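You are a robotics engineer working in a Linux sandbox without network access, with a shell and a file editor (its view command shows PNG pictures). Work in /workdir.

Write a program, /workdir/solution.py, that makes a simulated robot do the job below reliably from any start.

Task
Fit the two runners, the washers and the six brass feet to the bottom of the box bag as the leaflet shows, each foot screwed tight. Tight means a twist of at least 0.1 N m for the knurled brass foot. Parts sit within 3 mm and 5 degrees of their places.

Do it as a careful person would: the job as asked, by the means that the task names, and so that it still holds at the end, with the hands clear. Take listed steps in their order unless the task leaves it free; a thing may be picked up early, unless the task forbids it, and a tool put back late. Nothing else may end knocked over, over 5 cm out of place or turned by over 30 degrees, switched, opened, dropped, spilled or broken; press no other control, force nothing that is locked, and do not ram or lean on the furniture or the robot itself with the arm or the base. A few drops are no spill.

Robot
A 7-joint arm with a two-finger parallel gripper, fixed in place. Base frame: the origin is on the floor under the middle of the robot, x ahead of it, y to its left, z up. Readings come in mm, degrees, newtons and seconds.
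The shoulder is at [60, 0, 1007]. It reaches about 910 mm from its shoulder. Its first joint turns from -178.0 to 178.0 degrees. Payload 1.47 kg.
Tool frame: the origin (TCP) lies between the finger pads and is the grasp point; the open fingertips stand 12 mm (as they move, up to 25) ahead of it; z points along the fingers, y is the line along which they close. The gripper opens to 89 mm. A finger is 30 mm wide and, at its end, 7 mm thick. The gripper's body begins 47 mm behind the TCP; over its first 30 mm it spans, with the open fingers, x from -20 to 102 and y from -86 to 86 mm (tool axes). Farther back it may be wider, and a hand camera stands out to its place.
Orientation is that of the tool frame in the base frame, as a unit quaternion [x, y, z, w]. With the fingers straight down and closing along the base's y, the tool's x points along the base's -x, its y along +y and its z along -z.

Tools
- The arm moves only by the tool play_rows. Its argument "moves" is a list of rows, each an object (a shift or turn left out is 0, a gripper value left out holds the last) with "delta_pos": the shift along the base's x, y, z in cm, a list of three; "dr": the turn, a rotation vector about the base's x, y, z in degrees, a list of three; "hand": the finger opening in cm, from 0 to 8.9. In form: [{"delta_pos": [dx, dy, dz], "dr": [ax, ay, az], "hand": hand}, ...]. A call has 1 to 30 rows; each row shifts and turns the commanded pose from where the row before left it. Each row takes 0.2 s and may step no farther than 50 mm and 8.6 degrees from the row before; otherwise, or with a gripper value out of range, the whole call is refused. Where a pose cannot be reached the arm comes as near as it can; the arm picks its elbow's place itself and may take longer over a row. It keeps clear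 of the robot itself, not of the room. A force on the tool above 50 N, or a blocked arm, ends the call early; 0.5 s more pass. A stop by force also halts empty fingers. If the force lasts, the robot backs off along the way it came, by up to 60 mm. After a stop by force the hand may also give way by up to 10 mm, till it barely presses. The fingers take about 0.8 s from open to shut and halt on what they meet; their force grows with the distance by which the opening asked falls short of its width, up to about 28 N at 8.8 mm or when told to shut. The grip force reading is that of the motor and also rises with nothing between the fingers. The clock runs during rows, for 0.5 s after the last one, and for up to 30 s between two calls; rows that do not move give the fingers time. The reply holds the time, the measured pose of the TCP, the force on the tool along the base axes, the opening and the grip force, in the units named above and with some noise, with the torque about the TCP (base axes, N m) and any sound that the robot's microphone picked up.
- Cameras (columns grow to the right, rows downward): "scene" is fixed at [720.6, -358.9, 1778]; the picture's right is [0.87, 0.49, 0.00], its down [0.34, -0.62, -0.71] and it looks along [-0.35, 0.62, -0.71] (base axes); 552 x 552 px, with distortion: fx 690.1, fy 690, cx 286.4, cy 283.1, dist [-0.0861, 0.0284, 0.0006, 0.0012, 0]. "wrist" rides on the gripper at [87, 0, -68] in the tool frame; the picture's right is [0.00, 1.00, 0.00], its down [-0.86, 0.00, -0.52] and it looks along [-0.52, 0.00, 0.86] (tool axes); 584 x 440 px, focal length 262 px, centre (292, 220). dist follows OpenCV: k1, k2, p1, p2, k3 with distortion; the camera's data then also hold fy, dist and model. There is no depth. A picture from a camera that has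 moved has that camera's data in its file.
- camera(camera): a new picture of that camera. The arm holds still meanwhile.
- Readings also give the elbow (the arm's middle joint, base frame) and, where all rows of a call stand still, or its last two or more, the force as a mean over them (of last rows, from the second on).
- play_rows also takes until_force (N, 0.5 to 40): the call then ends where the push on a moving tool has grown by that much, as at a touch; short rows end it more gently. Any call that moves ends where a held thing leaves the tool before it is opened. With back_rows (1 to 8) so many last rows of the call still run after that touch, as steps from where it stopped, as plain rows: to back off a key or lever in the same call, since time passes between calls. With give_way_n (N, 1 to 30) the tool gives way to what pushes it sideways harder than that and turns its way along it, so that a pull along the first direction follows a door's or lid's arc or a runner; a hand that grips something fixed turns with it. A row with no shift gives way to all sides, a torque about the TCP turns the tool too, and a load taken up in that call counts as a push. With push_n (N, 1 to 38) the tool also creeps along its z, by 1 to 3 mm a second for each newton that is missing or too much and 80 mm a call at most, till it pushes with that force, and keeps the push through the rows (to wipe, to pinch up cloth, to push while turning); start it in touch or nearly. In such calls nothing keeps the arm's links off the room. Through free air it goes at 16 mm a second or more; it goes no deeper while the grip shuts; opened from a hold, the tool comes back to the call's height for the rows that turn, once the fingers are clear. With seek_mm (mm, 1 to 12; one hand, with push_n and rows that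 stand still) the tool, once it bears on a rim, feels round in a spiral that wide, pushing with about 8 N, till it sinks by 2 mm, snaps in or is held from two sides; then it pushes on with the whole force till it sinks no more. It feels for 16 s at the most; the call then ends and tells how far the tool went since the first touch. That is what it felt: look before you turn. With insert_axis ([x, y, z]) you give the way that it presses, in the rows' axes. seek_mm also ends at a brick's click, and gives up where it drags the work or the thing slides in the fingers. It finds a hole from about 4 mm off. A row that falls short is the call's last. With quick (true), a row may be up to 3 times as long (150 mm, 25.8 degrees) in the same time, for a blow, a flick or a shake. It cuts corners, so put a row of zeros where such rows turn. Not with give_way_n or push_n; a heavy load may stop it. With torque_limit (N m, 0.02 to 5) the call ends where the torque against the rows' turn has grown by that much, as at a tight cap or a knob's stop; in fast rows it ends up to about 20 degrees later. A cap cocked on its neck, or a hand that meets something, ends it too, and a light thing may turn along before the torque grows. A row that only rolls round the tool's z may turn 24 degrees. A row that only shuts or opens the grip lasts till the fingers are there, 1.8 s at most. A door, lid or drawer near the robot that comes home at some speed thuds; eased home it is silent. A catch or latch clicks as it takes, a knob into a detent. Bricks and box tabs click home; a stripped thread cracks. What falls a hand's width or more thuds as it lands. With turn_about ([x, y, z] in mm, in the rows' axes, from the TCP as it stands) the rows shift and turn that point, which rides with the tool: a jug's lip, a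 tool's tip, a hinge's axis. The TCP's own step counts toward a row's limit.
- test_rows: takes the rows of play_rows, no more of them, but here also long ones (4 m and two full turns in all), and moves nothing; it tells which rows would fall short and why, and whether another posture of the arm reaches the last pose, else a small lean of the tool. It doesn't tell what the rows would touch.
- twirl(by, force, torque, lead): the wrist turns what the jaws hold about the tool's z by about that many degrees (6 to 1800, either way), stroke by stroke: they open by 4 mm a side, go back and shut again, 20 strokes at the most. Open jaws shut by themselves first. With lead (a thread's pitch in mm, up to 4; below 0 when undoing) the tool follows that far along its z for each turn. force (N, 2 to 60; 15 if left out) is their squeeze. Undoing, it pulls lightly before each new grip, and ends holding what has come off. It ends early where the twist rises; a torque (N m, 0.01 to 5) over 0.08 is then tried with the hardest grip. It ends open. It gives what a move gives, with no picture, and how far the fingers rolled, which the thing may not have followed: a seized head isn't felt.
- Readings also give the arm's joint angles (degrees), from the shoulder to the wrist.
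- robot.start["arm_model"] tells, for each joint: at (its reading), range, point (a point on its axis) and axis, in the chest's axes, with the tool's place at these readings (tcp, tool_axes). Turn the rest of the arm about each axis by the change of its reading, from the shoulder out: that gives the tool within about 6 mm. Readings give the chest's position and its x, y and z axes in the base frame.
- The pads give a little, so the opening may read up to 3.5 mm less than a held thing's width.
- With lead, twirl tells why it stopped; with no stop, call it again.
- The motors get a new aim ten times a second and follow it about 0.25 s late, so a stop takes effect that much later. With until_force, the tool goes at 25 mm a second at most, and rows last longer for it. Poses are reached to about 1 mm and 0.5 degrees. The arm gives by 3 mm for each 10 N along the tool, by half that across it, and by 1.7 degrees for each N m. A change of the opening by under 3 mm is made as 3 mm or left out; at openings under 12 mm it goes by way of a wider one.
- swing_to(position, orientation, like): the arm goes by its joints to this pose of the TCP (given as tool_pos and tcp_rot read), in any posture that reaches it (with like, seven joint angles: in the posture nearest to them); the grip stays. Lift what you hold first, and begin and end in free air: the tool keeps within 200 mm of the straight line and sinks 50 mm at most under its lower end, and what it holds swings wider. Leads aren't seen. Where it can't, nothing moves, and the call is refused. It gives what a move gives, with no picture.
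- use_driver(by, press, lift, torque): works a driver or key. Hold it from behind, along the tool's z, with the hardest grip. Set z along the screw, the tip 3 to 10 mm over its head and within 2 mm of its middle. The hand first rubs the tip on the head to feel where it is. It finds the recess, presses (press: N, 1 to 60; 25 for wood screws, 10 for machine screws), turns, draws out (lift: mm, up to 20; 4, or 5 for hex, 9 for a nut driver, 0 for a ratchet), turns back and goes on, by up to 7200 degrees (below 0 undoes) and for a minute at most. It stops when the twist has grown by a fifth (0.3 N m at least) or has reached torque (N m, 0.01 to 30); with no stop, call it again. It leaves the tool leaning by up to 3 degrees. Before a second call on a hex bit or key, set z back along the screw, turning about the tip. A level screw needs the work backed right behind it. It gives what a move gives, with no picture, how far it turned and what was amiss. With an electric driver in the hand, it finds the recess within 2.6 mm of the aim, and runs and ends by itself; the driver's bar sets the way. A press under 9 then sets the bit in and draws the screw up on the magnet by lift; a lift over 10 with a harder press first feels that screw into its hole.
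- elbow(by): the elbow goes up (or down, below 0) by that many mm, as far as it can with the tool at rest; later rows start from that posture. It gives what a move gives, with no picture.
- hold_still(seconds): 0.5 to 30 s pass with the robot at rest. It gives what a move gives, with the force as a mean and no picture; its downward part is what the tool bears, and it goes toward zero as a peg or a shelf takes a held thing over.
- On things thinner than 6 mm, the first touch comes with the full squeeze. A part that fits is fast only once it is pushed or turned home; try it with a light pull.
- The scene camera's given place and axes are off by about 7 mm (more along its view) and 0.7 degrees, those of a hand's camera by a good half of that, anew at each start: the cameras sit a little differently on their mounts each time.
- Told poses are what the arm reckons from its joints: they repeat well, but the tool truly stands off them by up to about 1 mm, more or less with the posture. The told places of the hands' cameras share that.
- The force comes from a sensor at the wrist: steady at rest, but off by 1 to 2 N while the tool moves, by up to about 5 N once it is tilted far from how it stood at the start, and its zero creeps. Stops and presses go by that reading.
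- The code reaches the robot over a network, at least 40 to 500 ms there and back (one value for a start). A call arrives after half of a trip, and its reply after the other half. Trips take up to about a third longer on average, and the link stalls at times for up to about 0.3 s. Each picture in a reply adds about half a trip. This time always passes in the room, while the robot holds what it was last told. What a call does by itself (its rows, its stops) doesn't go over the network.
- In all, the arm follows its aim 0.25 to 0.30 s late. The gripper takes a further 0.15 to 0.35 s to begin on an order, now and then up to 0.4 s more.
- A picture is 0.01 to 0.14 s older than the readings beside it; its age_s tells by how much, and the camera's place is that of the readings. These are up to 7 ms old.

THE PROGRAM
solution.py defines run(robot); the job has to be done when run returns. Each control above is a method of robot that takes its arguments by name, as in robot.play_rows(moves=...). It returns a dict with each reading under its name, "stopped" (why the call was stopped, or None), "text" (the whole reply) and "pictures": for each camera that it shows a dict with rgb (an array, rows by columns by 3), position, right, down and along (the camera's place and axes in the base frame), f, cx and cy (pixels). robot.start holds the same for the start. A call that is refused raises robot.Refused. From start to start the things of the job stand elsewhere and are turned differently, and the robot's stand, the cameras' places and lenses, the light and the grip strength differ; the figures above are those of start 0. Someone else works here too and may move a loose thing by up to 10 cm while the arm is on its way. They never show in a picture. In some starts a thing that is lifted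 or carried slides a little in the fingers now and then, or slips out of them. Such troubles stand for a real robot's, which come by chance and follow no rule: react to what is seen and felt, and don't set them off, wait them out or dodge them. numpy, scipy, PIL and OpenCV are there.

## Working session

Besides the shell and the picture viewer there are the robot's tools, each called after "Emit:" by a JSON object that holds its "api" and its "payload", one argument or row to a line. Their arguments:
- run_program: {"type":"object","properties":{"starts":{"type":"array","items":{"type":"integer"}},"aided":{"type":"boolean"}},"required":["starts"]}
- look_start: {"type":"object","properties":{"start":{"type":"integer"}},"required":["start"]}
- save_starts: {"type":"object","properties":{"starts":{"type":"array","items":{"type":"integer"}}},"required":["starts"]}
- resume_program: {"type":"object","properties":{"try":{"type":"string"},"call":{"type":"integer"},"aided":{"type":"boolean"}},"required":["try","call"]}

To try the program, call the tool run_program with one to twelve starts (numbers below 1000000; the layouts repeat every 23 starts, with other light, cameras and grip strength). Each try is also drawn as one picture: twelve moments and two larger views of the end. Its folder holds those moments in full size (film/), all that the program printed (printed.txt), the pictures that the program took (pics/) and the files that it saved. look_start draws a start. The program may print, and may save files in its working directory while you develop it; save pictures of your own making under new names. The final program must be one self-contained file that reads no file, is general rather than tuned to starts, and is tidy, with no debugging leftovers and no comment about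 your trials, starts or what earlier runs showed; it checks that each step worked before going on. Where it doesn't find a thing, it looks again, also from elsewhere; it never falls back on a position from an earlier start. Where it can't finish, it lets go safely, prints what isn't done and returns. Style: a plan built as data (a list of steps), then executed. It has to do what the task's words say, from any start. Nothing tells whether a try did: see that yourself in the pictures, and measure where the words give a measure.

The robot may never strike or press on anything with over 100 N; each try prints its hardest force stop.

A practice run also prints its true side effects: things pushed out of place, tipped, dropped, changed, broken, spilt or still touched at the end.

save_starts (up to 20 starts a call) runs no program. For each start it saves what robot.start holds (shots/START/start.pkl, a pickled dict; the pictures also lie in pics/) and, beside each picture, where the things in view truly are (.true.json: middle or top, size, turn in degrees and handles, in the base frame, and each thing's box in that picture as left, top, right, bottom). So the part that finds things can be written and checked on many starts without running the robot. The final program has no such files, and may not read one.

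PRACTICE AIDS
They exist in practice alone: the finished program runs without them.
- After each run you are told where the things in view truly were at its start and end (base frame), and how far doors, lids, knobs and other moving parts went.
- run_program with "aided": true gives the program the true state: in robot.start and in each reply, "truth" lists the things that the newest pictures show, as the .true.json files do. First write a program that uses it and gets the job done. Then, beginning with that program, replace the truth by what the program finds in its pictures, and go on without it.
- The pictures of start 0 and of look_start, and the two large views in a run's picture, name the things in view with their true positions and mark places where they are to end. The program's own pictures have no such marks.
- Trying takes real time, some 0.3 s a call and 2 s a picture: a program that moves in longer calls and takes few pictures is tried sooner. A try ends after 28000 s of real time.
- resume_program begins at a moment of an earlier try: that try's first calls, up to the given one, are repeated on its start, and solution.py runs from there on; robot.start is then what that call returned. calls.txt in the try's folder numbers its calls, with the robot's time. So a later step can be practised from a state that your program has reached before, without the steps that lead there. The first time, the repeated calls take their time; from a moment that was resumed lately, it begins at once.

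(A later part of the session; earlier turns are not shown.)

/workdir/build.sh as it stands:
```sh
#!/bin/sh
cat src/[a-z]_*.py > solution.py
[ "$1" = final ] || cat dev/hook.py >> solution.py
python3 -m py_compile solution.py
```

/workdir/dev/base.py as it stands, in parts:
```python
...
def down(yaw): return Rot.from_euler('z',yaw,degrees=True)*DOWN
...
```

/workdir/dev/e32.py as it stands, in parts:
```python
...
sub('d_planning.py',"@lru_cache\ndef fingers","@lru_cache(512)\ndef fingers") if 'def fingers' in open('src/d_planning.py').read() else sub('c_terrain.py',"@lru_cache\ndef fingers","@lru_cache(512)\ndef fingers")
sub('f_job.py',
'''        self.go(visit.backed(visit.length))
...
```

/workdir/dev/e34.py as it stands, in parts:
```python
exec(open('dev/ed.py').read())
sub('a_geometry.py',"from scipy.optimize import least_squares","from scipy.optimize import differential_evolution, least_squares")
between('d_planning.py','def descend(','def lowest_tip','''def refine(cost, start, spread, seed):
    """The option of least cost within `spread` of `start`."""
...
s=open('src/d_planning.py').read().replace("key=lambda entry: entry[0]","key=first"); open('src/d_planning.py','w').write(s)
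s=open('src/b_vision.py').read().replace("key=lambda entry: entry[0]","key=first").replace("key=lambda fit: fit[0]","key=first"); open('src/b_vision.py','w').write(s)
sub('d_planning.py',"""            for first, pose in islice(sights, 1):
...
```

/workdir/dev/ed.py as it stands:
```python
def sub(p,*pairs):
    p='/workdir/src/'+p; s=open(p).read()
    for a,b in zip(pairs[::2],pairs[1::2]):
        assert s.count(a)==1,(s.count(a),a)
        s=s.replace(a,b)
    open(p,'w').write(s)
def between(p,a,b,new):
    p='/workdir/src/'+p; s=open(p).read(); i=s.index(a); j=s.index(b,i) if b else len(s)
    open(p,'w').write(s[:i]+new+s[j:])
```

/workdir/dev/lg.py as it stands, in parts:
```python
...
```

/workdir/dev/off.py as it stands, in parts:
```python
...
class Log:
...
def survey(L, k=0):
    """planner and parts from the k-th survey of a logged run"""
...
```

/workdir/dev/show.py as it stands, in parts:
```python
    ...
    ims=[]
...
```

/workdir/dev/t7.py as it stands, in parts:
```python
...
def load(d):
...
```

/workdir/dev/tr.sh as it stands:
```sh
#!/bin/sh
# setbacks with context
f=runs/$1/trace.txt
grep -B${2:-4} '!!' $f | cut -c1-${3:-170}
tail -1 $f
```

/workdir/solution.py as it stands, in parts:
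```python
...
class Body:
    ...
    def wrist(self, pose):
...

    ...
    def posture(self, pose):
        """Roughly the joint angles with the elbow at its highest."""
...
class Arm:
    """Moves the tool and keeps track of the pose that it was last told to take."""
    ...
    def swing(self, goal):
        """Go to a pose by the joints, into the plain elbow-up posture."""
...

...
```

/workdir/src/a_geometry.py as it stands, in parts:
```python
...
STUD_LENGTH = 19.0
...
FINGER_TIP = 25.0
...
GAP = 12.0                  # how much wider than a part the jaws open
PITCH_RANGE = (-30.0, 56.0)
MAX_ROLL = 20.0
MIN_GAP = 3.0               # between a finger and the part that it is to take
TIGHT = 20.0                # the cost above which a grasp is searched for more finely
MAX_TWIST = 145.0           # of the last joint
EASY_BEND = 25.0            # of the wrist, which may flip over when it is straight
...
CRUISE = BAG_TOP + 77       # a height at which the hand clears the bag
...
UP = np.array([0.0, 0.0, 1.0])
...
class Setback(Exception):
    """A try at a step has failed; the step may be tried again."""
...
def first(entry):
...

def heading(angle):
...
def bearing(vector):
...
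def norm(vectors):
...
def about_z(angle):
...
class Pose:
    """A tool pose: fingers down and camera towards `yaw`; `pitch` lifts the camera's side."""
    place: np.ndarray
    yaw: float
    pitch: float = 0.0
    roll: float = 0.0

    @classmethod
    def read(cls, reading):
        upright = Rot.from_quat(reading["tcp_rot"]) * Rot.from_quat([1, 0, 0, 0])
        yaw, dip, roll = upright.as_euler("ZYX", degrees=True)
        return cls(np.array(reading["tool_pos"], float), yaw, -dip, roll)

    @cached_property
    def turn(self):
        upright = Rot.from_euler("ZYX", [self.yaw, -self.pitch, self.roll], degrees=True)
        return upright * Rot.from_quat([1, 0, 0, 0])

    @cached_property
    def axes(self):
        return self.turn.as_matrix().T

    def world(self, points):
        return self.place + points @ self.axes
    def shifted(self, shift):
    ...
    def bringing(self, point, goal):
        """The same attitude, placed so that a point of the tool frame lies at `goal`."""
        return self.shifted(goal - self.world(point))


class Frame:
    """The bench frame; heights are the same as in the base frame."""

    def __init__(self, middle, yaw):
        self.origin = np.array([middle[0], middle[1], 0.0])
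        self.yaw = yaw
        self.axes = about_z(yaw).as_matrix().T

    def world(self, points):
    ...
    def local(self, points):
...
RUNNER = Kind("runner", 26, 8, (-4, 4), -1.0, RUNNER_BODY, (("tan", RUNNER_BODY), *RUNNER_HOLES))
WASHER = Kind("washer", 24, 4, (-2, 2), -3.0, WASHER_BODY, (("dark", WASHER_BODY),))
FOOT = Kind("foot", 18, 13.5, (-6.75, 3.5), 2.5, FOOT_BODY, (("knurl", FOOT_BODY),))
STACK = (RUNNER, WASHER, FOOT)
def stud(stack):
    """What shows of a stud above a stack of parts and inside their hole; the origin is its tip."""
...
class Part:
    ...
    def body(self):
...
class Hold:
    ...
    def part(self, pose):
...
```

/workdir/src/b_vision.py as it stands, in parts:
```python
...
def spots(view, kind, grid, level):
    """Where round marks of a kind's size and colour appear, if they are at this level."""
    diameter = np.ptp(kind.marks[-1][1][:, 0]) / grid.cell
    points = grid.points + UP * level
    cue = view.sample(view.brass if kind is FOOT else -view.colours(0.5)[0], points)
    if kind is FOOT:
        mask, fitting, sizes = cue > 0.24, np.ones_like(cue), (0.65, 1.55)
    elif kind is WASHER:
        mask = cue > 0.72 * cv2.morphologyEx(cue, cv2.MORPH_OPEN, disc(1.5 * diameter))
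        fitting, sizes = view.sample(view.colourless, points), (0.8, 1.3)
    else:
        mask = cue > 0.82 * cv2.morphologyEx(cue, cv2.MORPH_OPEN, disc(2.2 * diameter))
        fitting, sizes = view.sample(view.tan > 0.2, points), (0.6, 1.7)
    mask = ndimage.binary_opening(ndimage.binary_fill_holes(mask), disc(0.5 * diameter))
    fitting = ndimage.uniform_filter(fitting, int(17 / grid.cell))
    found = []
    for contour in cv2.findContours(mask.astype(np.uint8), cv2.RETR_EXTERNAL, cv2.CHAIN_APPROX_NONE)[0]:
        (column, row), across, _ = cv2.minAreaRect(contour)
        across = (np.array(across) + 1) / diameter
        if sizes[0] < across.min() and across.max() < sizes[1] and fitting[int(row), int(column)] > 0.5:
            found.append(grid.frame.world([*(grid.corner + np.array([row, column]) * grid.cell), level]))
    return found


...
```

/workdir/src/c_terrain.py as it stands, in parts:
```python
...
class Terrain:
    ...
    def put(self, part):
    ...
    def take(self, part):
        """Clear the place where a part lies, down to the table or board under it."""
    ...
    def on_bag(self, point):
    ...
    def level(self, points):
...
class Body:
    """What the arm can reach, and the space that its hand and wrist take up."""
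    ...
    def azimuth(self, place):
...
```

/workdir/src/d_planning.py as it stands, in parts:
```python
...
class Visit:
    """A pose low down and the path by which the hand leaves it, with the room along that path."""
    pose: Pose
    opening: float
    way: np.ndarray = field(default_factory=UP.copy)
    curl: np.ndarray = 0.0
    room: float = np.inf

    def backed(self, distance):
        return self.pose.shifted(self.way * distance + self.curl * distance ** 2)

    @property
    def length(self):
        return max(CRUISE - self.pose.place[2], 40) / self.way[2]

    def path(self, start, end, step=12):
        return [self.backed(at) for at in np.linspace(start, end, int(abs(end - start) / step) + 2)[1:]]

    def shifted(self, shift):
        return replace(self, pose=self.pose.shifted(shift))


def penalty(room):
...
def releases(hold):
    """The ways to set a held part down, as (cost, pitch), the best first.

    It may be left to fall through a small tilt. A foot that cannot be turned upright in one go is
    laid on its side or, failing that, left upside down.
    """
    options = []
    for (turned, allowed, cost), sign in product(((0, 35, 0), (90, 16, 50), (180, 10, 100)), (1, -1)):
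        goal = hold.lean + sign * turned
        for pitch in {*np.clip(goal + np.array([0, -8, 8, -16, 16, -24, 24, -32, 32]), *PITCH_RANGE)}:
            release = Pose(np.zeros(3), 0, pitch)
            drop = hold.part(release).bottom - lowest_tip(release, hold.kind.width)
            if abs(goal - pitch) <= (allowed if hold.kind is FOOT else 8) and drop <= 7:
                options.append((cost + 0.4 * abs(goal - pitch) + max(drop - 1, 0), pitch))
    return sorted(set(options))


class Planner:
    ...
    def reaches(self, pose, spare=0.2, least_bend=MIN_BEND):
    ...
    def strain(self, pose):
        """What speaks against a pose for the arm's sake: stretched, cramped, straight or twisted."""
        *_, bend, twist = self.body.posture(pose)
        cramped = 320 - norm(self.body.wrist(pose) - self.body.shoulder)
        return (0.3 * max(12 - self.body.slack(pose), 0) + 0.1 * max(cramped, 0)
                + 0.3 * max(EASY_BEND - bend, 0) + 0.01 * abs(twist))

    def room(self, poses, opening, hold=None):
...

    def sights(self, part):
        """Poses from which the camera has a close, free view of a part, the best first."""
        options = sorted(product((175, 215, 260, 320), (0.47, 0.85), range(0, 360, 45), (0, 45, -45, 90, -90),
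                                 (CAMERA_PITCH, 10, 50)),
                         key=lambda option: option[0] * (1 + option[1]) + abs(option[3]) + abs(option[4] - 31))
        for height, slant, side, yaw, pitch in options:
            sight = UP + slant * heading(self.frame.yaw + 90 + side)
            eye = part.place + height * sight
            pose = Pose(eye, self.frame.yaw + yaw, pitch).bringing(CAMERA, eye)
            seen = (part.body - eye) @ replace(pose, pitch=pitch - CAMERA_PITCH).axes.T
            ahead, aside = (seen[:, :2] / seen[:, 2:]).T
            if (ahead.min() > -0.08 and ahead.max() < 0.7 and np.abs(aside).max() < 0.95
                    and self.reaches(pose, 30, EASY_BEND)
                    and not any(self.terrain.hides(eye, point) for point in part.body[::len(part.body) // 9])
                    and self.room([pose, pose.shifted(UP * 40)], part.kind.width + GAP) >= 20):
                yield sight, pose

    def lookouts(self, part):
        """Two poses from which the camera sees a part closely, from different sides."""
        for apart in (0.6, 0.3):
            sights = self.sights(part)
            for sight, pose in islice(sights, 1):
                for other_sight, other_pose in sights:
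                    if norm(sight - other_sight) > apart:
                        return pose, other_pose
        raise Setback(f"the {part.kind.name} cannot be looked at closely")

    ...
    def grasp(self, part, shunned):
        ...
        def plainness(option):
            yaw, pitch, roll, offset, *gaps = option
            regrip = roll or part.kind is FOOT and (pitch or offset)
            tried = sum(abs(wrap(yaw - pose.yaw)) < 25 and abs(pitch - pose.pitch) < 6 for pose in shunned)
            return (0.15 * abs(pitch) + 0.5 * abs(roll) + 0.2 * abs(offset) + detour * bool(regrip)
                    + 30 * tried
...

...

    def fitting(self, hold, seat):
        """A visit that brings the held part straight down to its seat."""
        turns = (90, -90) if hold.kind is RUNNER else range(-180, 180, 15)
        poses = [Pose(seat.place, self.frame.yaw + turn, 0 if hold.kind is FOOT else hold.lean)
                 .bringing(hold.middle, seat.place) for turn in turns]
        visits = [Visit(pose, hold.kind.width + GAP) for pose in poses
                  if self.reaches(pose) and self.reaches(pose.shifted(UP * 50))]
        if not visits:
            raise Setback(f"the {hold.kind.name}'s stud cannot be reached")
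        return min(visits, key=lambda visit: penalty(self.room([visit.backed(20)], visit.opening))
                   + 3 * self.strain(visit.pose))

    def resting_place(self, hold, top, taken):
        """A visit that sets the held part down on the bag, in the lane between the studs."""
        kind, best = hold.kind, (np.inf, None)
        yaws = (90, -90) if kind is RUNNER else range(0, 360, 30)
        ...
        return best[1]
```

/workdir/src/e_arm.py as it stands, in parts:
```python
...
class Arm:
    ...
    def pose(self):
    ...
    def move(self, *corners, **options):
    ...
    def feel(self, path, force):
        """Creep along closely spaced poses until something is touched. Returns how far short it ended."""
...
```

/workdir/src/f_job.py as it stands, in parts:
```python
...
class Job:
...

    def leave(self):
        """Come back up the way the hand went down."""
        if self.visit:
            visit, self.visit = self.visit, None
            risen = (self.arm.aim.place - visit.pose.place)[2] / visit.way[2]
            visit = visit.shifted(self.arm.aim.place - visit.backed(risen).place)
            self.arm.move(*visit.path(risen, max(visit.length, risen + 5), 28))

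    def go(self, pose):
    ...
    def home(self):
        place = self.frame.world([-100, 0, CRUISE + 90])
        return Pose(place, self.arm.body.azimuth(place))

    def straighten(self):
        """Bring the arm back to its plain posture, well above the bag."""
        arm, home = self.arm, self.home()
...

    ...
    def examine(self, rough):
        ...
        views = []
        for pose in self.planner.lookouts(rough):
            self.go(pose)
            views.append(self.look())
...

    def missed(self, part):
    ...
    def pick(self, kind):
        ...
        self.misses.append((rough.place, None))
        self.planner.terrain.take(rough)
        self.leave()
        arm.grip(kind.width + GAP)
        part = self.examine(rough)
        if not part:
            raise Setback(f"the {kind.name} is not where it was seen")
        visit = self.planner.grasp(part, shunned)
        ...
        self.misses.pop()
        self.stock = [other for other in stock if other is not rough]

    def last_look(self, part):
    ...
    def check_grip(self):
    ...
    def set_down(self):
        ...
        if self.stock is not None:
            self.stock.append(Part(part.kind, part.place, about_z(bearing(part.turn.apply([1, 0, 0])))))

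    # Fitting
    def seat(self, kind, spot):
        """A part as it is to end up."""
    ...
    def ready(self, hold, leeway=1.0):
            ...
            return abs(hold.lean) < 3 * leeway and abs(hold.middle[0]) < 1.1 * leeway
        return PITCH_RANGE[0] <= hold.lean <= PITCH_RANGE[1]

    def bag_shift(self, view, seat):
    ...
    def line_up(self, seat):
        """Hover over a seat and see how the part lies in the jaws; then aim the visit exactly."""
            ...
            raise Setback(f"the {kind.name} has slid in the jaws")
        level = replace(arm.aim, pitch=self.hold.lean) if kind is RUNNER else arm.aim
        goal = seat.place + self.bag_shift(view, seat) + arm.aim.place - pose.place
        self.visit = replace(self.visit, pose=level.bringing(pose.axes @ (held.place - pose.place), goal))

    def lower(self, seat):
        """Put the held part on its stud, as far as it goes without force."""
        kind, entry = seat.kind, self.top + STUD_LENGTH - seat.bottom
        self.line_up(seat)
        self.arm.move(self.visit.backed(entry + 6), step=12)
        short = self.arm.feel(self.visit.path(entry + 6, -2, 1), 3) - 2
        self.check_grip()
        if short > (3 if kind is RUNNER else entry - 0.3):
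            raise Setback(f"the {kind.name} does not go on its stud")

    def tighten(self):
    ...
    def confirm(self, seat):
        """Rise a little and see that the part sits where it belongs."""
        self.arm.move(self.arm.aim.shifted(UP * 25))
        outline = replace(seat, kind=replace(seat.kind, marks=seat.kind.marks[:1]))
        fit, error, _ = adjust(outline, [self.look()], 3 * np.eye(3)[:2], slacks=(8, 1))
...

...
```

```bash
cd /workdir && cat > /tmp/e1.py <<'EOF'
import sys; sys.path.insert(0,'dev')
from ed import *
sub('a_geometry.py',
'''    @classmethod
    def read(cls, reading):
        upright = Rot.from_quat(reading["tcp_rot"]) * Rot.from_quat([1, 0, 0, 0])
        yaw, dip, roll = upright.as_euler("ZYX", degrees=True)
        return cls(np.array(reading["tool_pos"], float), yaw, -dip, roll)
''','''    @classmethod
    def of(cls, place, turn):
        yaw, dip, roll = (turn * Rot.from_quat([1, 0, 0, 0])).as_euler("ZYX", degrees=True)
        return cls(np.array(place, float), yaw, -dip, roll)

    @classmethod
    def read(cls, reading):
        return cls.of(reading["tool_pos"], Rot.from_quat(reading["tcp_rot"]))
''',
'''        return self.shifted(goal - self.world(point))
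''','''        return self.shifted(goal - self.world(point))

    def leant(self, twist):
        """Turned by a rotation vector about the point between the ends of the pads."""
        if not np.any(twist):
            return self
        pivot = UP * (FINGER_TIP - 5)
        turned = Pose.of(self.place, Rot.from_rotvec(twist, degrees=True) * self.turn)
        return turned.bringing(pivot, self.world(pivot))
''',
'''MAX_ROLL = 20.0
''','''MAX_ROLL = 20.0
MAX_LEAN = 14.0             # of the hand, when it puts a runner or washer on
''')
sub('d_planning.py',
'''    curl: np.ndarray = 0.0
    room: float = np.inf

    def backed(self, distance):
        return self.pose.shifted(self.way * distance + self.curl * distance ** 2)
''','''    curl: np.ndarray = 0.0
    nod: np.ndarray = 0.0
    room: float = np.inf

    def backed(self, distance):
        return self.pose.shifted(self.way * distance + self.curl * distance ** 2).leant(self.nod * distance)
''',
'''            if abs(goal - pitch) <= (allowed if hold.kind is FOOT else 8) and drop <= 7:
''','''            if abs(goal - pitch) <= {FOOT: allowed, WASHER: 8, RUNNER: 0}[hold.kind] and drop <= 7:
''',
'''            regrip = roll or part.kind is FOOT and (pitch or offset)
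''','''            regrip = roll or abs(pitch) > MAX_LEAN or part.kind is FOOT and (pitch or offset)
''')
between('d_planning.py','    def fitting(self','    def resting_place','''    def fitting(self, hold, seat):
        """A visit that brings the held part straight down to its seat; at full stretch the hand leans back."""
        back = heading(self.body.azimuth(seat.place) - 90)
        turns = (90, -90) if hold.kind is RUNNER else range(-180, 180, 15)
        poses = [Pose(seat.place, self.frame.yaw + turn, 0 if hold.kind is FOOT else hold.lean) for turn in turns]
        for lean, nod in [(0, 0), *product(np.arange(0, 5, 0.25), [0.07])]:
            visits = [Visit(pose.leant(lean * back).bringing(hold.middle, seat.place), hold.kind.width + GAP,
                            nod=nod * back) for pose in poses]
            visits = [visit for visit in visits if all(self.reaches(visit.backed(at), 1.5) for at in (0, 50))]
            if visits:
                return min(visits, key=lambda visit: penalty(self.room([visit.backed(20)], visit.opening))
                           + 3 * self.strain(visit.pose))
        raise Setback(f"the {hold.kind.name}'s stud cannot be reached")

''')
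sub('f_job.py',
'''    def leave(self):
        """Come back up the way the hand went down."""
        if self.visit:
            visit, self.visit = self.visit, None
            risen = (self.arm.aim.place - visit.pose.place)[2] / visit.way[2]
            visit = visit.shifted(self.arm.aim.place - visit.backed(risen).place)
            self.arm.move(*visit.path(risen, max(visit.length, risen + 5), 28))
''','''    def rejoin(self):
        """Lay the visit's path through the place where the hand is. Returns how far up it that is."""
        risen = (self.arm.aim.place - self.visit.pose.place)[2] / self.visit.way[2]
        self.visit = self.visit.shifted(self.arm.aim.place - self.visit.backed(risen).place)
        return risen

    def leave(self):
        """Come back up the way the hand went down."""
        if self.visit:
            risen, visit, self.visit = self.rejoin(), self.visit, None
            self.arm.move(*visit.path(risen, max(visit.length, risen + 5), 28))
''',
'''        place = self.frame.world([-100, 0, CRUISE + 90])
        return Pose(place, self.arm.body.azimuth(place))
''','''        azimuth = self.arm.body.azimuth(self.frame.origin)
        return Pose(self.arm.body.shoulder * [1, 1, 0] + 380 * heading(azimuth) + UP * (CRUISE + 90), azimuth)
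''',
'''        """Bring the arm back to its plain posture, well above the bag."""''','''        """Bring the arm back to its plain posture, well above the bench."""''',
'''            self.stock.append(Part(part.kind, part.place, about_z(bearing(part.turn.apply([1, 0, 0])))))
''','''            place = np.r_[part.place[:2], self.top + part.kind.height / 2]
            self.stock.append(Part(part.kind, place, about_z(bearing(part.turn.apply([1, 0, 0])))))
''',
'''        return PITCH_RANGE[0] <= hold.lean <= PITCH_RANGE[1]
''','''        return abs(hold.lean) <= MAX_LEAN + leeway
''',
'''        level = replace(arm.aim, pitch=self.hold.lean) if kind is RUNNER else arm.aim
''','''        level = replace(self.visit.pose, pitch=self.hold.lean) if kind is RUNNER else self.visit.pose
''',
'''        """Put the held part on its stud, as far as it goes without force."""
        kind, entry = seat.kind, self.top + STUD_LENGTH - seat.bottom
        self.line_up(seat)
        self.arm.move(self.visit.backed(entry + 6), step=12)
        short = self.arm.feel(self.visit.path(entry + 6, -2, 1), 3) - 2
        self.check_grip()
        if short > (3 if kind is RUNNER else entry - 0.3):
            raise Setback(f"the {kind.name} does not go on its stud")
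''','''        """Put the held part on its stud. At each touch the hand gives way, which centres the hole."""
        kind, entry = seat.kind, self.top + STUD_LENGTH - seat.bottom
        self.line_up(seat)
        self.arm.move(self.visit.backed(entry + 6), step=12)
        for force in (3, 4, 6, 8):
            short = self.arm.feel(self.visit.path(self.rejoin(), -2, 1), force) - 2
            self.check_grip()
            if short > entry - 0.3:
                break
            if kind is FOOT or short < 2 - kind.tips:
                return
        raise Setback(f"the {kind.name} does not go on its stud")
''',
'''        self.arm.move(self.arm.aim.shifted(UP * 25))
''','''        risen = self.rejoin()
        self.arm.move(*self.visit.path(risen, risen + 25))
''')
EOF
python3 /tmp/e1.py && grep -n "twirl" runs/019_start11/trace.txt | head -8 | cut -c1-220; dev/tr.sh 022_start9 3 | tail -40
```

```text
97:  214 twirl t555 [691.2 259.9 903.7] F [-0.3  0.5  0. ] g 27.9 J [ 33. -20.  16.  76. 160.] None ['fingers rolled: 1060.0']
98:  215 twirl t615 [690.5 260.8 901.6] F [-0.5 -0.2  0.3] g 27.9 J [ 34. -21.  16.  75. 161.] None ['fingers rolled: 900.0']
99:  216 twirl t648 [691.4 259.9 901.2] F [-0.3 -0.3  0.1] g 28.4 J [20.  5. -4. 73. 13.] the twist at the wrist rose to the torque asked for ['fingers rolled: 183.0']
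109:  236 twirl t754 [692.1 174.6 903.4] F [-0.2  0.1 -0.1] g 27.9 J [ 31. -24.  17.  71. 161.] None ['fingers rolled: 1070.0']
110:  237 twirl t815 [691.9 174.7 900.6] F [-0.8  0.2 -0.1] g 27.9 J [ 31. -24.  17.  71. 162.] None ['fingers rolled: 900.0']
111:  238 twirl t858 [692.2 174.4 900.5] F [-0.4  0.2 -0.3] g 27.9 J [17. -2.  1. 69. 43.] the twist at the wrist rose to the torque asked for ['fingers rolled: 217.0']
121:  258 twirl t965 [692.2  88.3 902.7] F [-0.4  0.1 -0.6] g 27.9 J [ 26. -27.  18.  69. 163.] None ['fingers rolled: 1080.0']
122:  259 twirl t1025 [692.3  89.6 901.6] F [-0.2  0.3 -0.5] g 27.9 J [ 26. -26.  18.  68. 164.] None ['fingers rolled: 900.0']
    rest [ -5.   42.5 881.6] yaw 90 p -16 o 38 room 12 tilt 8
  65 play_rows t122 [449.5 222.9 901.3] F [0.7 0.6 0.3] g 27.3 J [ 44.  -8. -14.  64. -47.] None []
    72 locate runner [449.7 217.  879.1] None
  !! 72 the runner is not where it was seen
--
# 314 screw on the far right foot
  319 swing_to t680 [ 354.4  175.5 1030.3] F [-0.8  0.3  0.2] g 28.4 J [31. -0.  0. 75.  0.] None []
  320 hold_still t681 [ 354.5  175.5 1030.4] F [-0.8  0.   0.1] g 28.4 J [31. -0.  0. 75.  0.] None []
  !! 321 the arm was stopped: it fell short
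--
# 414 screw on the near right foot
  419 swing_to t929 [ 354.   175.2 1030.2] F [-0.2  0.5 -0.2] g 28.4 J [31.  0.  0. 75. -0.] None []
  420 hold_still t930 [ 353.9  175.1 1030. ] F [-0.3  0.6 -0.4] g 28.4 J [31.  0.  0. 75. -0.] None []
  !! 421 the arm was stopped: it fell short
    map 437 [0, 0, 1] edge 328. top 863. [-4.1  1.   2.4  0.1  0.   0.3]
  !! 441 the arm was stopped: it fell short
--
    map 460 [0, 0, 1] edge 328. top 863. [-4.1  1.   2.4  0.1  0.   0.3]
  465 swing_to t1013 [ 354.1  175.3 1029.9] F [-0.6  0.6 -0.6] g 29.6 J [31. -0.  0. 75.  0.] None []
  466 hold_still t1014 [ 354.1  175.3 1030. ] F [-0.7  0.7 -0.5] g 29.6 J [31. -0.  0. 75.  0.] None []
  !! 467 the arm was stopped: it fell short
    map 483 [0, 0, 1] edge 328. top 863. [-4.1  1.   2.4  0.1  0.   0.3]
  !! 487 the arm was stopped: it fell short
--
    map 506 [0, 0, 1] edge 328. top 863. [-4.1  1.   2.4  0.1  0.   0.3]
  511 swing_to t1097 [ 354.4  175.  1030.2] F [-0.5  0.5 -0.3] g 29.9 J [32. -1. -0. 75.  0.] None []
  512 hold_still t1098 [ 354.4  174.9 1030.3] F [-0.4  0.4 -0.7] g 29.9 J [32. -1. -0. 75.  0.] None []
  !! 513 the arm was stopped: it fell short
    map 529 [0, 0, 1] edge 328. top 863. [-4.1  1.   2.4  0.1  0.   0.3]
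  534 swing_to t1139 [ 353.8  175.6 1029.8] F [-1.1  0.7 -0.7] g 29.6 J [31. -0.  0. 75.  0.] None []
  535 hold_still t1140 [ 353.9  175.5 1029.8] F [-0.9  0.6 -0.7] g 29.6 J [31. -0.  0. 75.  0.] None []
  !! 536 the arm was stopped: it fell short
real 1376 calls 537 t 1146.8 {'play_rows': 882, 'camera': 91, 'swing_to': 15, 'hold_still': 10, 'twirl': 285}
```

```bash
cd /workdir && cat > /tmp/e2.py <<'EOF'
import sys; sys.path.insert(0,'dev')
from ed import *
sub('f_job.py',
'''        """Lay the visit's path through the place where the hand is. Returns how far up it that is."""
        risen = (self.arm.aim.place - self.visit.pose.place)[2] / self.visit.way[2]
        self.visit = self.visit.shifted(self.arm.aim.place - self.visit.backed(risen).place)
        return risen
''','''        """Lay the visit's path through the pose that the hand has. Returns how far up it that is."""
        aim, visit = self.arm.aim, self.visit
        risen = (aim.place - visit.pose.place)[2] / visit.way[2]
        visit = replace(visit, pose=aim.leant(-risen * visit.nod))
        self.visit = visit.shifted(aim.place - visit.backed(risen).place)
        return risen
''')
EOF
python3 /tmp/e2.py; python3 dev/lg.py 022_start9 319 323 | cut -c1-600; python3 dev/lg.py 022_start9 438 442 | cut -c1-600
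```

```text
319 swing_to 0 {'position': [354.2845720981698, 175.2573912743943, 1030.0], 'orientation': [0.964119178793277, 0.2654697893979222, 0.0, 0.0], 'like': [30.789739243366665, -26.546398725212185, 0.0, 131.89362506024057, 0.0, 74.65277366497162, 0.0]}  -> [354.4, 175.5, 1030.3] F [-0.8, 0.3, 0.2] g 28.4 0.1 [31, -27, 0, 132, 0, 75, 0]
320 hold_still 0 {'seconds': 0.5}  -> [354.5, 175.5, 1030.4] F [-0.8, 0.0, 0.1] g 28.4 0.0 [31, -27, 0, 132, 0, 75, 0] mean force: [-0.83, 0.13, 0.1]
321 play_rows 16 [-220.2   48.4 -218.4] [ 13. -48. -31.] -> [143.0, 221.6, 943.6] F [-0.1, -0.2, -1.2] g 28.4 0.0 [98, -44, 14, 166, -37, 76, 120] out of reach, approached as far as the arm can: row 9 (row 9: the arm would meet the robot's body; short by 10.0 mm and 2.0 degrees)
322 play_rows 11 [211.3 -46.3  86.4] [-13.  46.  29.] -> [354.7, 174.4, 1030.2] F [-0.8, 0.0, 0.0] g 28.4 0.2 [105, -52, -50, 129, -38, 91, 37] mean force: [-0.61, -0.07, 0.19]
323 play_rows 3 [0 0 0] [0 0 0] -> [354.6, 174.4, 1030.1] F [-1.0, 0.0, 0.2] g 88.7 0.0 [105, -52, -50, 129, -38, 91, 37] mean force: [-0.82, 0.11, 0.09]
438 play_rows 3 [0 0 0] [0 0 0] -> [376.0, 136.8, 1059.3] F [-0.7, 0.3, -1.1] g 29.9 0.1 [46, -50, -10, 150, -32, 57, 50] mean force: [-0.59, 0.15, -1.22]
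439 play_rows 14 [-195.5  169.7 -239.8] [0. 0. 0.] -> [179.4, 306.2, 820.2] F [-0.3, -0.1, -1.0] g 29.9 0.0 [42, -14, 42, 160, -41, 34, 118] mean force: [-0.51, 0.24, -1.35]
440 camera
441 play_rows 6 [-45.3 -82.   -7.9] [  0. -19.   0.] -> [137.5, 228.8, 813.3] F [-0.4, 0.7, -1.3] g 29.9 0.2 [55, -22, 58, 169, -39, 47, 140] out of reach, approached as far as the arm can: row 3 (row 3: the arm would meet the robot's body; short by 5.0 mm and 1.0 degrees)
442 play_rows 16 [216.8 -53.5 216.7] [-13.  47.  31.] -> [353.8, 174.6, 1029.2] F [-0.6, 0.4, -0.3] g 29.9 0.1 [126, -75, -51, 126, -53, 110, 53] mean force: [-0.5, 0.34, -0.19]
```

```bash
cd /workdir && cat > dev/t40.py <<'EOF'
exec(open('dev/off.py').read())
st=pickle.load(open('shots/0/start.pkl','rb'))
print(st['arm_model']['range']); b=Body(st); print(b.__dict__)
for s in range(23):
    T=[]
    for f in glob.glob(f'shots/{s}/pics/*.true.json'): 
        d=json.load(open(f)); T+= d if isinstance(d,list) else d.get('things',[])
    R={}
    for o in T:
        c=np.array(o.get('centre',o.get('top'))); R[(o['name'],tuple(c))]=(round(norm((c-b.shoulder)[:2])),round(b.azimuth(c)),o['name'])
    v=sorted(x for x in R.values() if any(k in x[2] for k in('foot','washer','runner')))
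    print(s,[x for x in R.values() if 'bag' in x[2]][:1],v[:2],v[-2:],len(v))
EOF
python3 dev/t40.py
```

```text
[[-175.0, 175.0], [-116.0, 118.0], [-175.0, 175.0], [-3.0, 181.0], [-175.0, 175.0], [-95.0, 178.0], [-175.0, 175.0]]
{'shoulder': array([  59.9,   -0.1, 1007. ]), 'upper_arm': np.float64(297.646804115213), 'forearm': np.float64(351.2426369335022), 'hand_length': np.float64(246.78432), 'wrist_offset': np.float64(75.94335214903342)}
0 [(571, 57, 'upturned box bag')] [(391, 64, 'tan leather runner'), (417, 62, 'runner rest')] [(690, 45, 'knurled brass foot'), (701, 74, 'black washer')] 15
1 [] [(320, -1, 'black washer'), (323, 32, 'tan leather runner')] [(656, 13, 'knurled brass foot'), (670, 31, 'knurled brass foot')] 14
2 [(616, 16, 'upturned box bag')] [(433, -14, 'knurled brass foot'), (444, 28, 'tan leather runner')] [(757, 32, 'knurled brass foot'), (817, 26, 'knurled brass foot')] 14
3 [(600, 66, 'upturned box bag')] [(445, 78, 'tan leather runner'), (462, 49, 'black washer')] [(743, 75, 'knurled brass foot'), (775, 81, 'knurled brass foot')] 15
4 [] [(396, 14, 'tan leather runner'), (408, -10, 'knurled brass foot')] [(666, 24, 'black washer'), (720, -9, 'knurled brass foot')] 15
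5 [(632, 60, 'upturned box bag')] [(445, 45, 'knurled brass foot'), (454, 63, 'tan leather runner')] [(750, 44, 'knurled brass foot'), (757, 83, 'knurled brass foot')] 14
6 [] [(300, 66, 'knurled brass foot'), (330, 42, 'knurled brass foot')] [(633, 85, 'knurled brass foot'), (764, 78, 'knurled brass foot')] 14
7 [] [(470, 33, 'tan leather runner'), (477, 4, 'black washer')] [(824, 32, 'knurled brass foot'), (849, 38, 'knurled brass foot')] 14
8 [] [(284, -15, 'knurled brass foot'), (294, 11, 'tan leather runner')] [(618, -12, 'knurled brass foot'), (733, 30, 'knurled brass foot')] 14
9 [(428, 24, 'upturned box bag')] [(258, -12, 'knurled brass foot'), (267, 35, 'tan leather runner')] [(556, 46, 'black washer'), (693, 42, 'knurled brass foot')] 14
10 [] [(405, 42, 'knurled brass foot'), (468, 71, 'tan leather runner')] [(750, 78, 'black washer'), (797, 86, 'knurled brass foot')] 14
11 [] [(434, 25, 'tan leather runner'), (445, -6, 'black washer')] [(713, 31, 'black washer'), (797, 30, 'knurled brass foot')] 14
12 [] [(395, -14, 'knurled brass foot'), (420, 20, 'tan leather runner')] [(789, 28, 'knurled brass foot'), (834, 31, 'knurled brass foot')] 15
13 [] [(375, 62, 'tan leather runner'), (398, 24, 'knurled brass foot')] [(690, 40, 'knurled brass foot'), (713, 71, 'knurled brass foot')] 15
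14 [(620, 56, 'upturned box bag')] [(436, 55, 'tan leather runner'), (448, 25, 'knurled brass foot')] [(720, 44, 'knurled brass foot'), (722, 38, 'knurled brass foot')] 15
15 [] [(409, 68, 'knurled brass foot'), (418, 35, 'black washer')] [(772, 59, 'knurled brass foot'), (834, 71, 'knurled brass foot')] 14
16 [] [(349, 56, 'knurled brass foot'), (374, 86, 'knurled brass foot')] [(728, 78, 'knurled brass foot'), (812, 80, 'knurled brass foot')] 14
17 [] [(440, 58, 'tan leather runner'), (474, 32, 'black washer')] [(713, 72, 'black washer'), (807, 75, 'knurled brass foot')] 13
18 [] [(351, 44, 'knurled brass foot'), (387, 65, 'tan leather runner')] [(752, 69, 'knurled brass foot'), (763, 77, 'knurled brass foot')] 15
19 [] [(294, 41, 'knurled brass foot'), (355, 45, 'black washer')] [(723, 79, 'knurled brass foot'), (729, 87, 'knurled brass foot')] 14
20 [(535, 63, 'upturned box bag')] [(341, 70, 'tan leather runner'), (365, 67, 'runner rest')] [(695, 78, 'black washer'), (728, 82, 'knurled brass foot')] 15
21 [] [(398, 68, 'tan leather runner'), (407, 45, 'knurled brass foot')] [(716, 68, 'knurled brass foot'), (733, 71, 'knurled brass foot')] 14
22 [] [(291, -13, 'knurled brass foot'), (291, 25, 'tan leather runner')] [(533, 30, 'black washer'), (695, 30, 'knurled brass foot')] 14
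```

```bash
cd /workdir && ./build.sh final && cat >> solution.py <<'EOF'

def run(robot):
    import pickle
    arm = Arm(robot); out = []
    for az in (70, 25, -15):
        arm.swing(Pose(arm.body.shoulder*[1,1,0] + 380*heading(az) + UP*1030, az))
        for z, tw, p in product((757, 850, 950), (0, 70, -70, 135, -135), (0, 31, -20)):
            line = []
            for r in (320, 290, 260, 230, 200, 170):
                goal = Pose(arm.body.shoulder*[1,1,0] + r*heading(az) + UP*z, az - tw, p)
                poses = [arm.aim] + arm.body.between(arm.aim, goal, 45)
                rows = [{"delta_pos": ((b.place - a.place) / 10).tolist(), "dr": (b.turn * a.turn.inv()).as_rotvec(degrees=True).tolist()} for a, b in zip(poses, poses[1:])]
                rep = robot.test_rows(moves=rows)
                if not out: print({k: v for k, v in rep.items() if k != 'pictures'})
                out.append((az, z, tw, p, r, norm(arm.body.wrist(goal)-arm.body.shoulder), arm.body.posture(goal), rep['text']))
                if 'short' in rep['text'] and 'by' in rep['text'] and 'mm' in rep['text']: break
    pickle.dump(out, open('probe.pkl', 'wb'))
EOF
```

```text
(no output)
```

Emit:
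{"api": "run_program", "payload": {
  "starts": [9]
}}

```text
start 9: the program ran to its end; ended at 84 s after 771 calls; force stops 0; side effects: none; picture: runs/023_start9/film.png
truly, at the start (base frame, mm): tan leather runner middle [279.0, 152.0, 759.0], turned -90.0 degrees; tan leather runner middle [335.0, 152.0, 759.0], turned -90.0 degrees; black washer middle [326.0, 395.0, 758.0], turned -88.0 degrees; black washer middle [386.0, 398.0, 758.0], turned -88.0 degrees; black washer middle [446.0, 400.0, 758.0], turned -88.0 degrees; black washer middle [383.0, -17.0, 758.0], turned -89.0 degrees; black washer middle [443.0, -16.0, 758.0], turned -89.0 degrees; black washer middle [503.0, -16.0, 758.0], turned -89.0 degrees; knurled brass foot middle [220.0, 224.0, 747.0], turned -155.0 degrees; knurled brass foot middle [576.0, 462.0, 747.0], turned 51.0 degrees; knurled brass foot middle [282.0, 311.0, 747.0], turned -19.0 degrees; knurled brass foot middle [433.0, -129.0, 747.0], turned -142.0 degrees; knurled brass foot middle [556.0, -28.0, 747.0], turned -74.0 degrees; knurled brass foot middle [313.0, -52.0, 747.0], turned 112.0 degrees; upturned box bag middle [451.0, 175.0, 816.0], turned -90.0 degrees; fittings board middle [385.0, 425.0, 751.0], turned -88.0 degrees
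truly, at the end (base frame, mm): tan leather runner middle [279.0, 152.0, 759.0], turned -90.0 degrees; tan leather runner middle [335.0, 152.0, 759.0], turned -90.0 degrees; black washer middle [326.0, 395.0, 758.0], turned -88.0 degrees; black washer middle [386.0, 398.0, 758.0], turned -88.0 degrees; black washer middle [446.0, 400.0, 758.0], turned -88.0 degrees; black washer middle [383.0, -17.0, 758.0], turned -89.0 degrees; black washer middle [443.0, -16.0, 758.0], turned -89.0 degrees; black washer middle [503.0, -16.0, 758.0], turned -89.0 degrees; knurled brass foot middle [220.0, 224.0, 747.0], turned -155.0 degrees; knurled brass foot middle [576.0, 462.0, 747.0], turned 51.0 degrees; knurled brass foot middle [282.0, 311.0, 747.0], turned -19.0 degrees; knurled brass foot middle [433.0, -129.0, 747.0], turned -142.0 degrees; knurled brass foot middle [556.0, -28.0, 747.0], turned -74.0 degrees; knurled brass foot middle [313.0, -52.0, 747.0], turned 112.0 degrees; blue tint bottle middle [442.0, -194.0, 782.0], turned -106.0 degrees; black tint bottle middle [363.0, -194.0, 782.0], turned -70.0 degrees
{'stopped': None, 'text': 'every row is in reach', 'every row is in reach': ''}
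```

```bash
cd /workdir && python3 - <<'EOF'
import pickle,numpy as np,re,collections
o=pickle.load(open('runs/023_start9/probe.pkl','rb'))
d=collections.defaultdict(dict)
for az,z,tw,p,r,st,po,t in o:
    if 'every row' not in t:
        m=re.findall(r'row \d+: ([^;)]*)',t)
        d[(z,tw,p)].setdefault(az,f"r{r} s{st:.0f} J4 {po[3]:.0f} {(m[-1] if m else t)[-22:]}")
    else: d[(z,tw,p)]
for k,v in d.items(): print(k,' | '.join(v.get(a,'ok').ljust(40) for a in (70,25,-15)))
EOF
```

```text
(757, 0, 0) r170 s94 J4 189  (1 is at the shoulder   | r170 s94 J4 189  meet the robot's body   | r170 s94 J4 189  meet the robot's body  
(757, 0, 31) r230 s86 J4 191  (1 is at the shoulder   | r230 s86 J4 191  (1 is at the shoulder   | r230 s86 J4 191  (1 is at the shoulder  
(757, 0, -20) r200 s213 J4 166  meet the robot's body  | ok                                       | ok                                      
(757, 70, 0) r170 s94 J4 189  (1 is at the shoulder   | r170 s94 J4 189  (1 is at the shoulder   | r170 s94 J4 189  meet the robot's body  
(757, 70, 31) r260 s174 J4 173  meet the robot's body  | r170 s102 J4 187  meet the robot's body  | r170 s102 J4 187  meet the robot's body 
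(757, 70, -20) r260 s225 J4 163  meet the robot's body  | ok                                       | ok                                      
(757, -70, 0) r170 s94 J4 189  (1 is at the shoulder   | r170 s94 J4 189  (1 is at the shoulder   | r170 s94 J4 189  (1 is at the shoulder  
(757, -70, 31) r260 s174 J4 173  meet the robot's body  | r170 s102 J4 187  meet the robot's body  | r170 s102 J4 187  meet the robot's body 
(757, -70, -20) r260 s225 J4 163  meet the robot's body  | ok                                       | ok                                      
(757, 135, 0) r170 s94 J4 189  meet the robot's body   | r170 s94 J4 189  meet the robot's body   | r170 s94 J4 189  meet the robot's body  
(757, 135, 31) r230 s264 J4 156  meet the robot's body  | ok                                       | ok                                      
(757, 135, -20) r260 s137 J4 180  meet the robot's body  | r200 s82 J4 192  (1 is at the shoulder   | r200 s82 J4 192  (1 is at the shoulder  
(757, -135, 0) r170 s94 J4 189  (1 is at the shoulder   | r170 s94 J4 189  meet the robot's body   | r170 s94 J4 189  (1 is at the shoulder  
(757, -135, 31) r230 s264 J4 156  meet the robot's body  | ok                                       | ok                                      
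(757, -135, -20) r260 s137 J4 180  meet the robot's body  | r200 s82 J4 192  meet the robot's body   | r200 s82 J4 192  meet the robot's body  
(850, 0, 0) ok                                       | ok                                       | ok                                      
(850, 0, 31) r260 s69 J4 195  (1 is at the shoulder   | r260 s69 J4 195  (1 is at the shoulder   | r260 s69 J4 195  (1 is at the shoulder  
(850, 0, -20) ok                                       | ok                                       | ok                                      
(850, 70, 0) ok                                       | ok                                       | ok                                      
(850, 70, 31) ok                                       | ok                                       | ok                                      
(850, 70, -20) ok                                       | ok                                       | ok                                      
(850, -70, 0) ok                                       | ok                                       | ok                                      
(850, -70, 31) ok                                       | ok                                       | ok                                      
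(850, -70, -20) ok                                       | ok                                       | ok                                      
(850, 135, 0) ok                                       | ok                                       | ok                                      
(850, 135, 31) ok                                       | ok                                       | ok                                      
(850, 135, -20) r170 s82 J4 192  (1 is at the shoulder   | r170 s82 J4 192  (1 is at the shoulder   | r170 s82 J4 192  (1 is at the shoulder  
(850, -135, 0) ok                                       | ok                                       | ok                                      
(850, -135, 31) ok                                       | ok                                       | ok                                      
(850, -135, -20) r170 s82 J4 192  (1 is at the shoulder   | r170 s82 J4 192  (1 is at the shoulder   | r170 s82 J4 192  (1 is at the shoulder  
(950, 0, 0) ok                                       | ok                                       | ok                                      
(950, 0, 31) r200 s116 J4 185  (1 is at the shoulder  | r200 s116 J4 185  (1 is at the shoulder  | r200 s116 J4 185  (1 is at the shoulder 
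(950, 0, -20) ok                                       | ok                                       | ok                                      
(950, 70, 0) ok                                       | ok                                       | ok                                      
(950, 70, 31) ok                                       | ok                                       | ok                                      
(950, 70, -20) ok                                       | ok                                       | ok                                      
(950, -70, 0) ok                                       | ok                                       | ok                                      
(950, -70, 31) ok                                       | ok                                       | ok                                      
(950, -70, -20) ok                                       | ok                                       | ok                                      
(950, 135, 0) ok                                       | ok                                       | ok                                      
(950, 135, 31) ok                                       | ok                                       | ok                                      
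(950, 135, -20) ok                                       | ok                                       | ok                                      
(950, -135, 0) ok                                       | ok                                       | ok                                      
(950, -135, 31) ok                                       | ok                                       | ok                                      
(950, -135, -20) ok                                       | ok                                       | ok                                      
```

View /workdir/runs/023_start9/film.png

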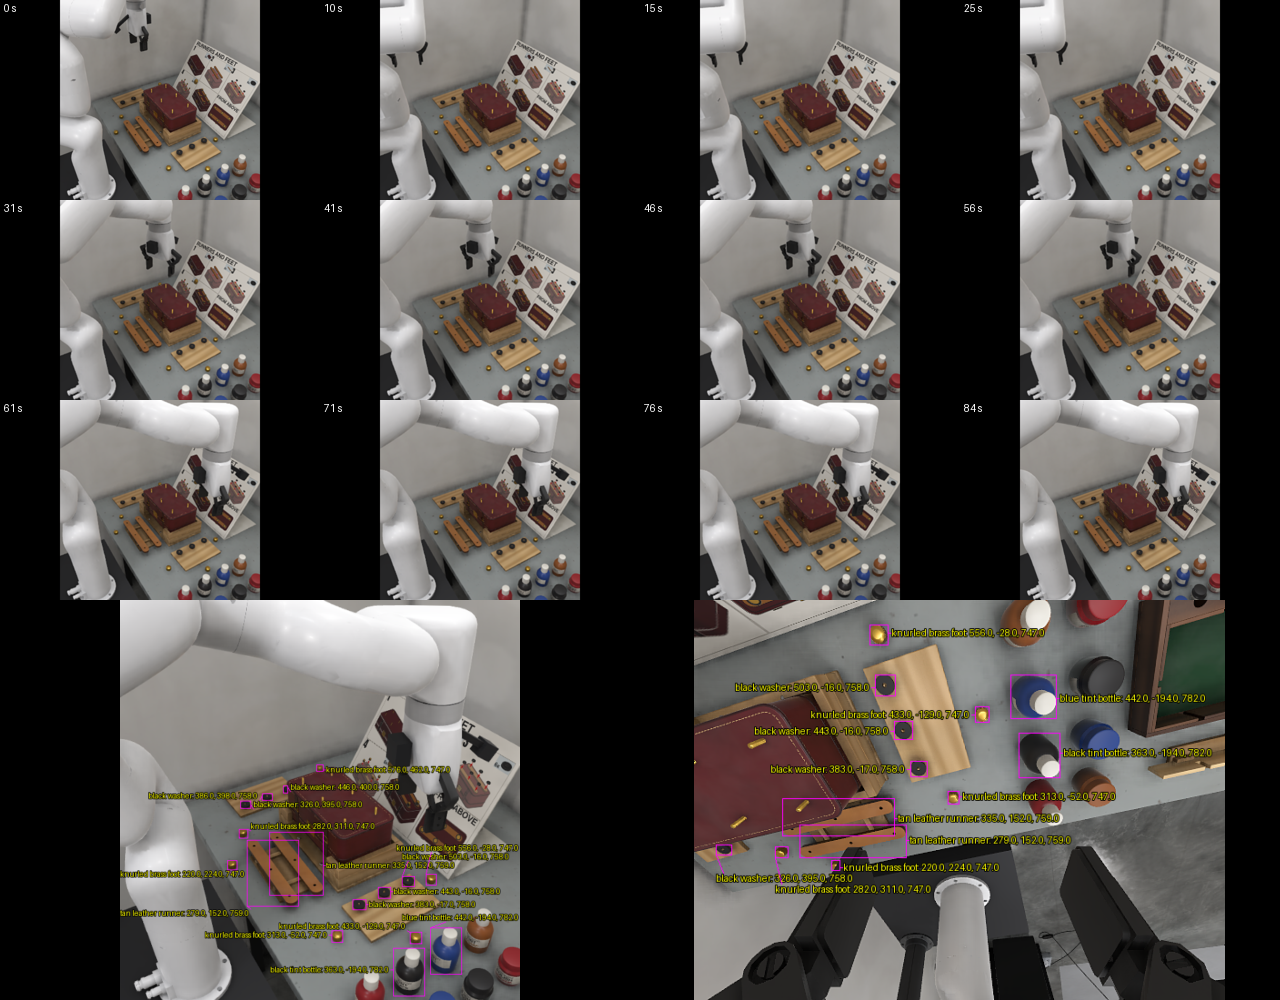

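```bash
cd /workdir && cat > /tmp/e3.py <<'EOF'
import sys; sys.path.insert(0,'dev')
from ed import *
sub('b_vision.py',
'''        (column, row), across, _ = cv2.minAreaRect(contour)
        across = (np.array(across) + 1) / diameter
        if sizes[0] < across.min() and across.max() < sizes[1] and fitting[int(row), int(column)] > 0.5:
            found.append(grid.frame.world([*(grid.corner + np.array([row, column]) * grid.cell), level]))
    return found
''','''        (column, row), across, angle = cv2.minAreaRect(contour)
        short, long = (np.sort(across) + 1) / diameter
        if not sizes[0] < short < sizes[1] or fitting[int(row), int(column)] <= 0.5:
            continue
        ends = [0] if long < sizes[1] else [-0.5, 0.5] if kind is FOOT and long < 2 * sizes[1] else []
        along = heading(angle + 90 * np.argmax(across))[1::-1] * (long - 1.1) * diameter
        found += [grid.frame.world([*(grid.corner + ([row, column] + end * along) * grid.cell), level])
                  for end in ends]
    return found
''',
'''    """Where round marks of a kind's size and colour appear, if they are at this level."""''',
'''    """Where round marks of a kind's size and colour appear, if they are at this level; two feet may touch."""''')
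sub('d_planning.py',
'''        cramped = 320 - norm(self.body.wrist(pose) - self.body.shoulder)
''','''        cramped = 320 - min(norm(self.body.wrist(pose) - self.body.shoulder),
                            norm((pose.place - self.body.shoulder)[:2]))
''',
'''    def sights(self, part):
        """Poses from which the camera has a close, free view of a part, the best first."""
''','''    def sights(self, part, tries):
        """Poses from which the camera has a close, free view of a part, the best first; others each try."""
''',
'''            sight = UP + slant * heading(self.frame.yaw + 90 + side)
''','''            sight = UP + slant * heading(self.frame.yaw + 90 + side + 110 * tries)
''',
'''                    and self.reaches(pose, 30, EASY_BEND)
''','''                    and self.reaches(pose, 30, EASY_BEND) and self.strain(pose) < 4
''',
'''    def lookouts(self, part):
''','''    def lookouts(self, part, tries):
''',
'''            sights = self.sights(part)
''','''            sights = self.sights(part, tries)
''')
sub('f_job.py',
'''        for pose in self.planner.lookouts(rough):
''','''        for pose in self.planner.lookouts(rough, len(self.missed(rough))):
''',
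'''        self.planner.terrain.take(rough)
''','''        self.planner.terrain.take(rough)
        others = [other for other in stock if other is not rough]
        for other in others:
            if not self.planner.terrain.on_bag(other.place):
                self.planner.terrain.put(other)
''',
'''        self.stock = [other for other in stock if other is not rough]
''','''        self.stock = others
''')
EOF
python3 /tmp/e3.py; cat > dev/t41.py <<'EOF'
exec(open('dev/off.py').read())
for name in sys.argv[1:]:
    L=Log(name); K=len([l for l in L.trace if l.startswith('    map ')])
    for k in sorted({0,K-1,K//2}):
        pl,PP,V=survey(L,k)
        print(name,k,[sum(p.kind is kd for p in PP) for kd in STACK],[pl.frame.local(p.place).round().tolist() for p in PP if p.kind is FOOT])
EOF
python3 dev/t41.py 022_start13 022_start9 022_start5; grep "map " runs/022_start13/trace.txt | cut -c1-40
```

```text
022_start13 0 [2, 6, 6] [[125.0, -180.0, 746.0], [-165.0, 233.0, 747.0], [-190.0, -259.0, 747.0], [79.0, 195.0, 746.0], [-70.0, 154.0, 747.0], [-59.0, -295.0, 750.0]]
022_start13 4 [0, 0, 2] [[128.0, -203.0, 746.0], [113.0, -214.0, 750.0]]
022_start13 8 [0, 0, 2] [[128.0, -203.0, 747.0], [113.0, -214.0, 751.0]]
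022_start9 0 [2, 7, 6] [[-141.0, -227.0, 747.0], [102.0, -203.0, 747.0], [-21.0, -304.0, 747.0], [-172.0, 136.0, 747.0], [-234.0, 49.0, 747.0], [122.0, 288.0, 746.0]]
022_start9 4 [0, 0, 1] [[-234.0, 49.0, 747.0]]
022_start9 7 [0, 0, 2] [[-234.0, 49.0, 748.0], [141.0, 7.0, 753.0]]
022_start5 0 [2, 6, 6] [[-136.0, -284.0, 748.0], [-166.0, -169.0, 747.0], [109.0, 79.0, 747.0], [138.0, -177.0, 747.0], [-199.0, 171.0, 746.0], [-16.0, 299.0, 747.0]]
022_start5 3 [0, 0, 2] [[109.0, 79.0, 747.0], [15.0, -11.0, 742.0]]
022_start5 6 [0, 0, 2] [[109.0, 79.0, 747.0], [29.0, 219.0, 753.0]]
    map 28 [2, 6, 6] edge 328. top 862.8
    map 68 [2, 6, 6] edge 328. top 862.8
    map 417 [0, 0, 3] edge 328. top 862.
    map 526 [0, 0, 1] edge 328. top 862.
    map 556 [0, 0, 0] edge 328. top 862.
    map 575 [0, 0, 0] edge 328. top 862.
    map 594 [0, 0, 0] edge 328. top 862.
    map 613 [0, 0, 0] edge 328. top 862.
    map 632 [0, 0, 0] edge 328. top 862.
```

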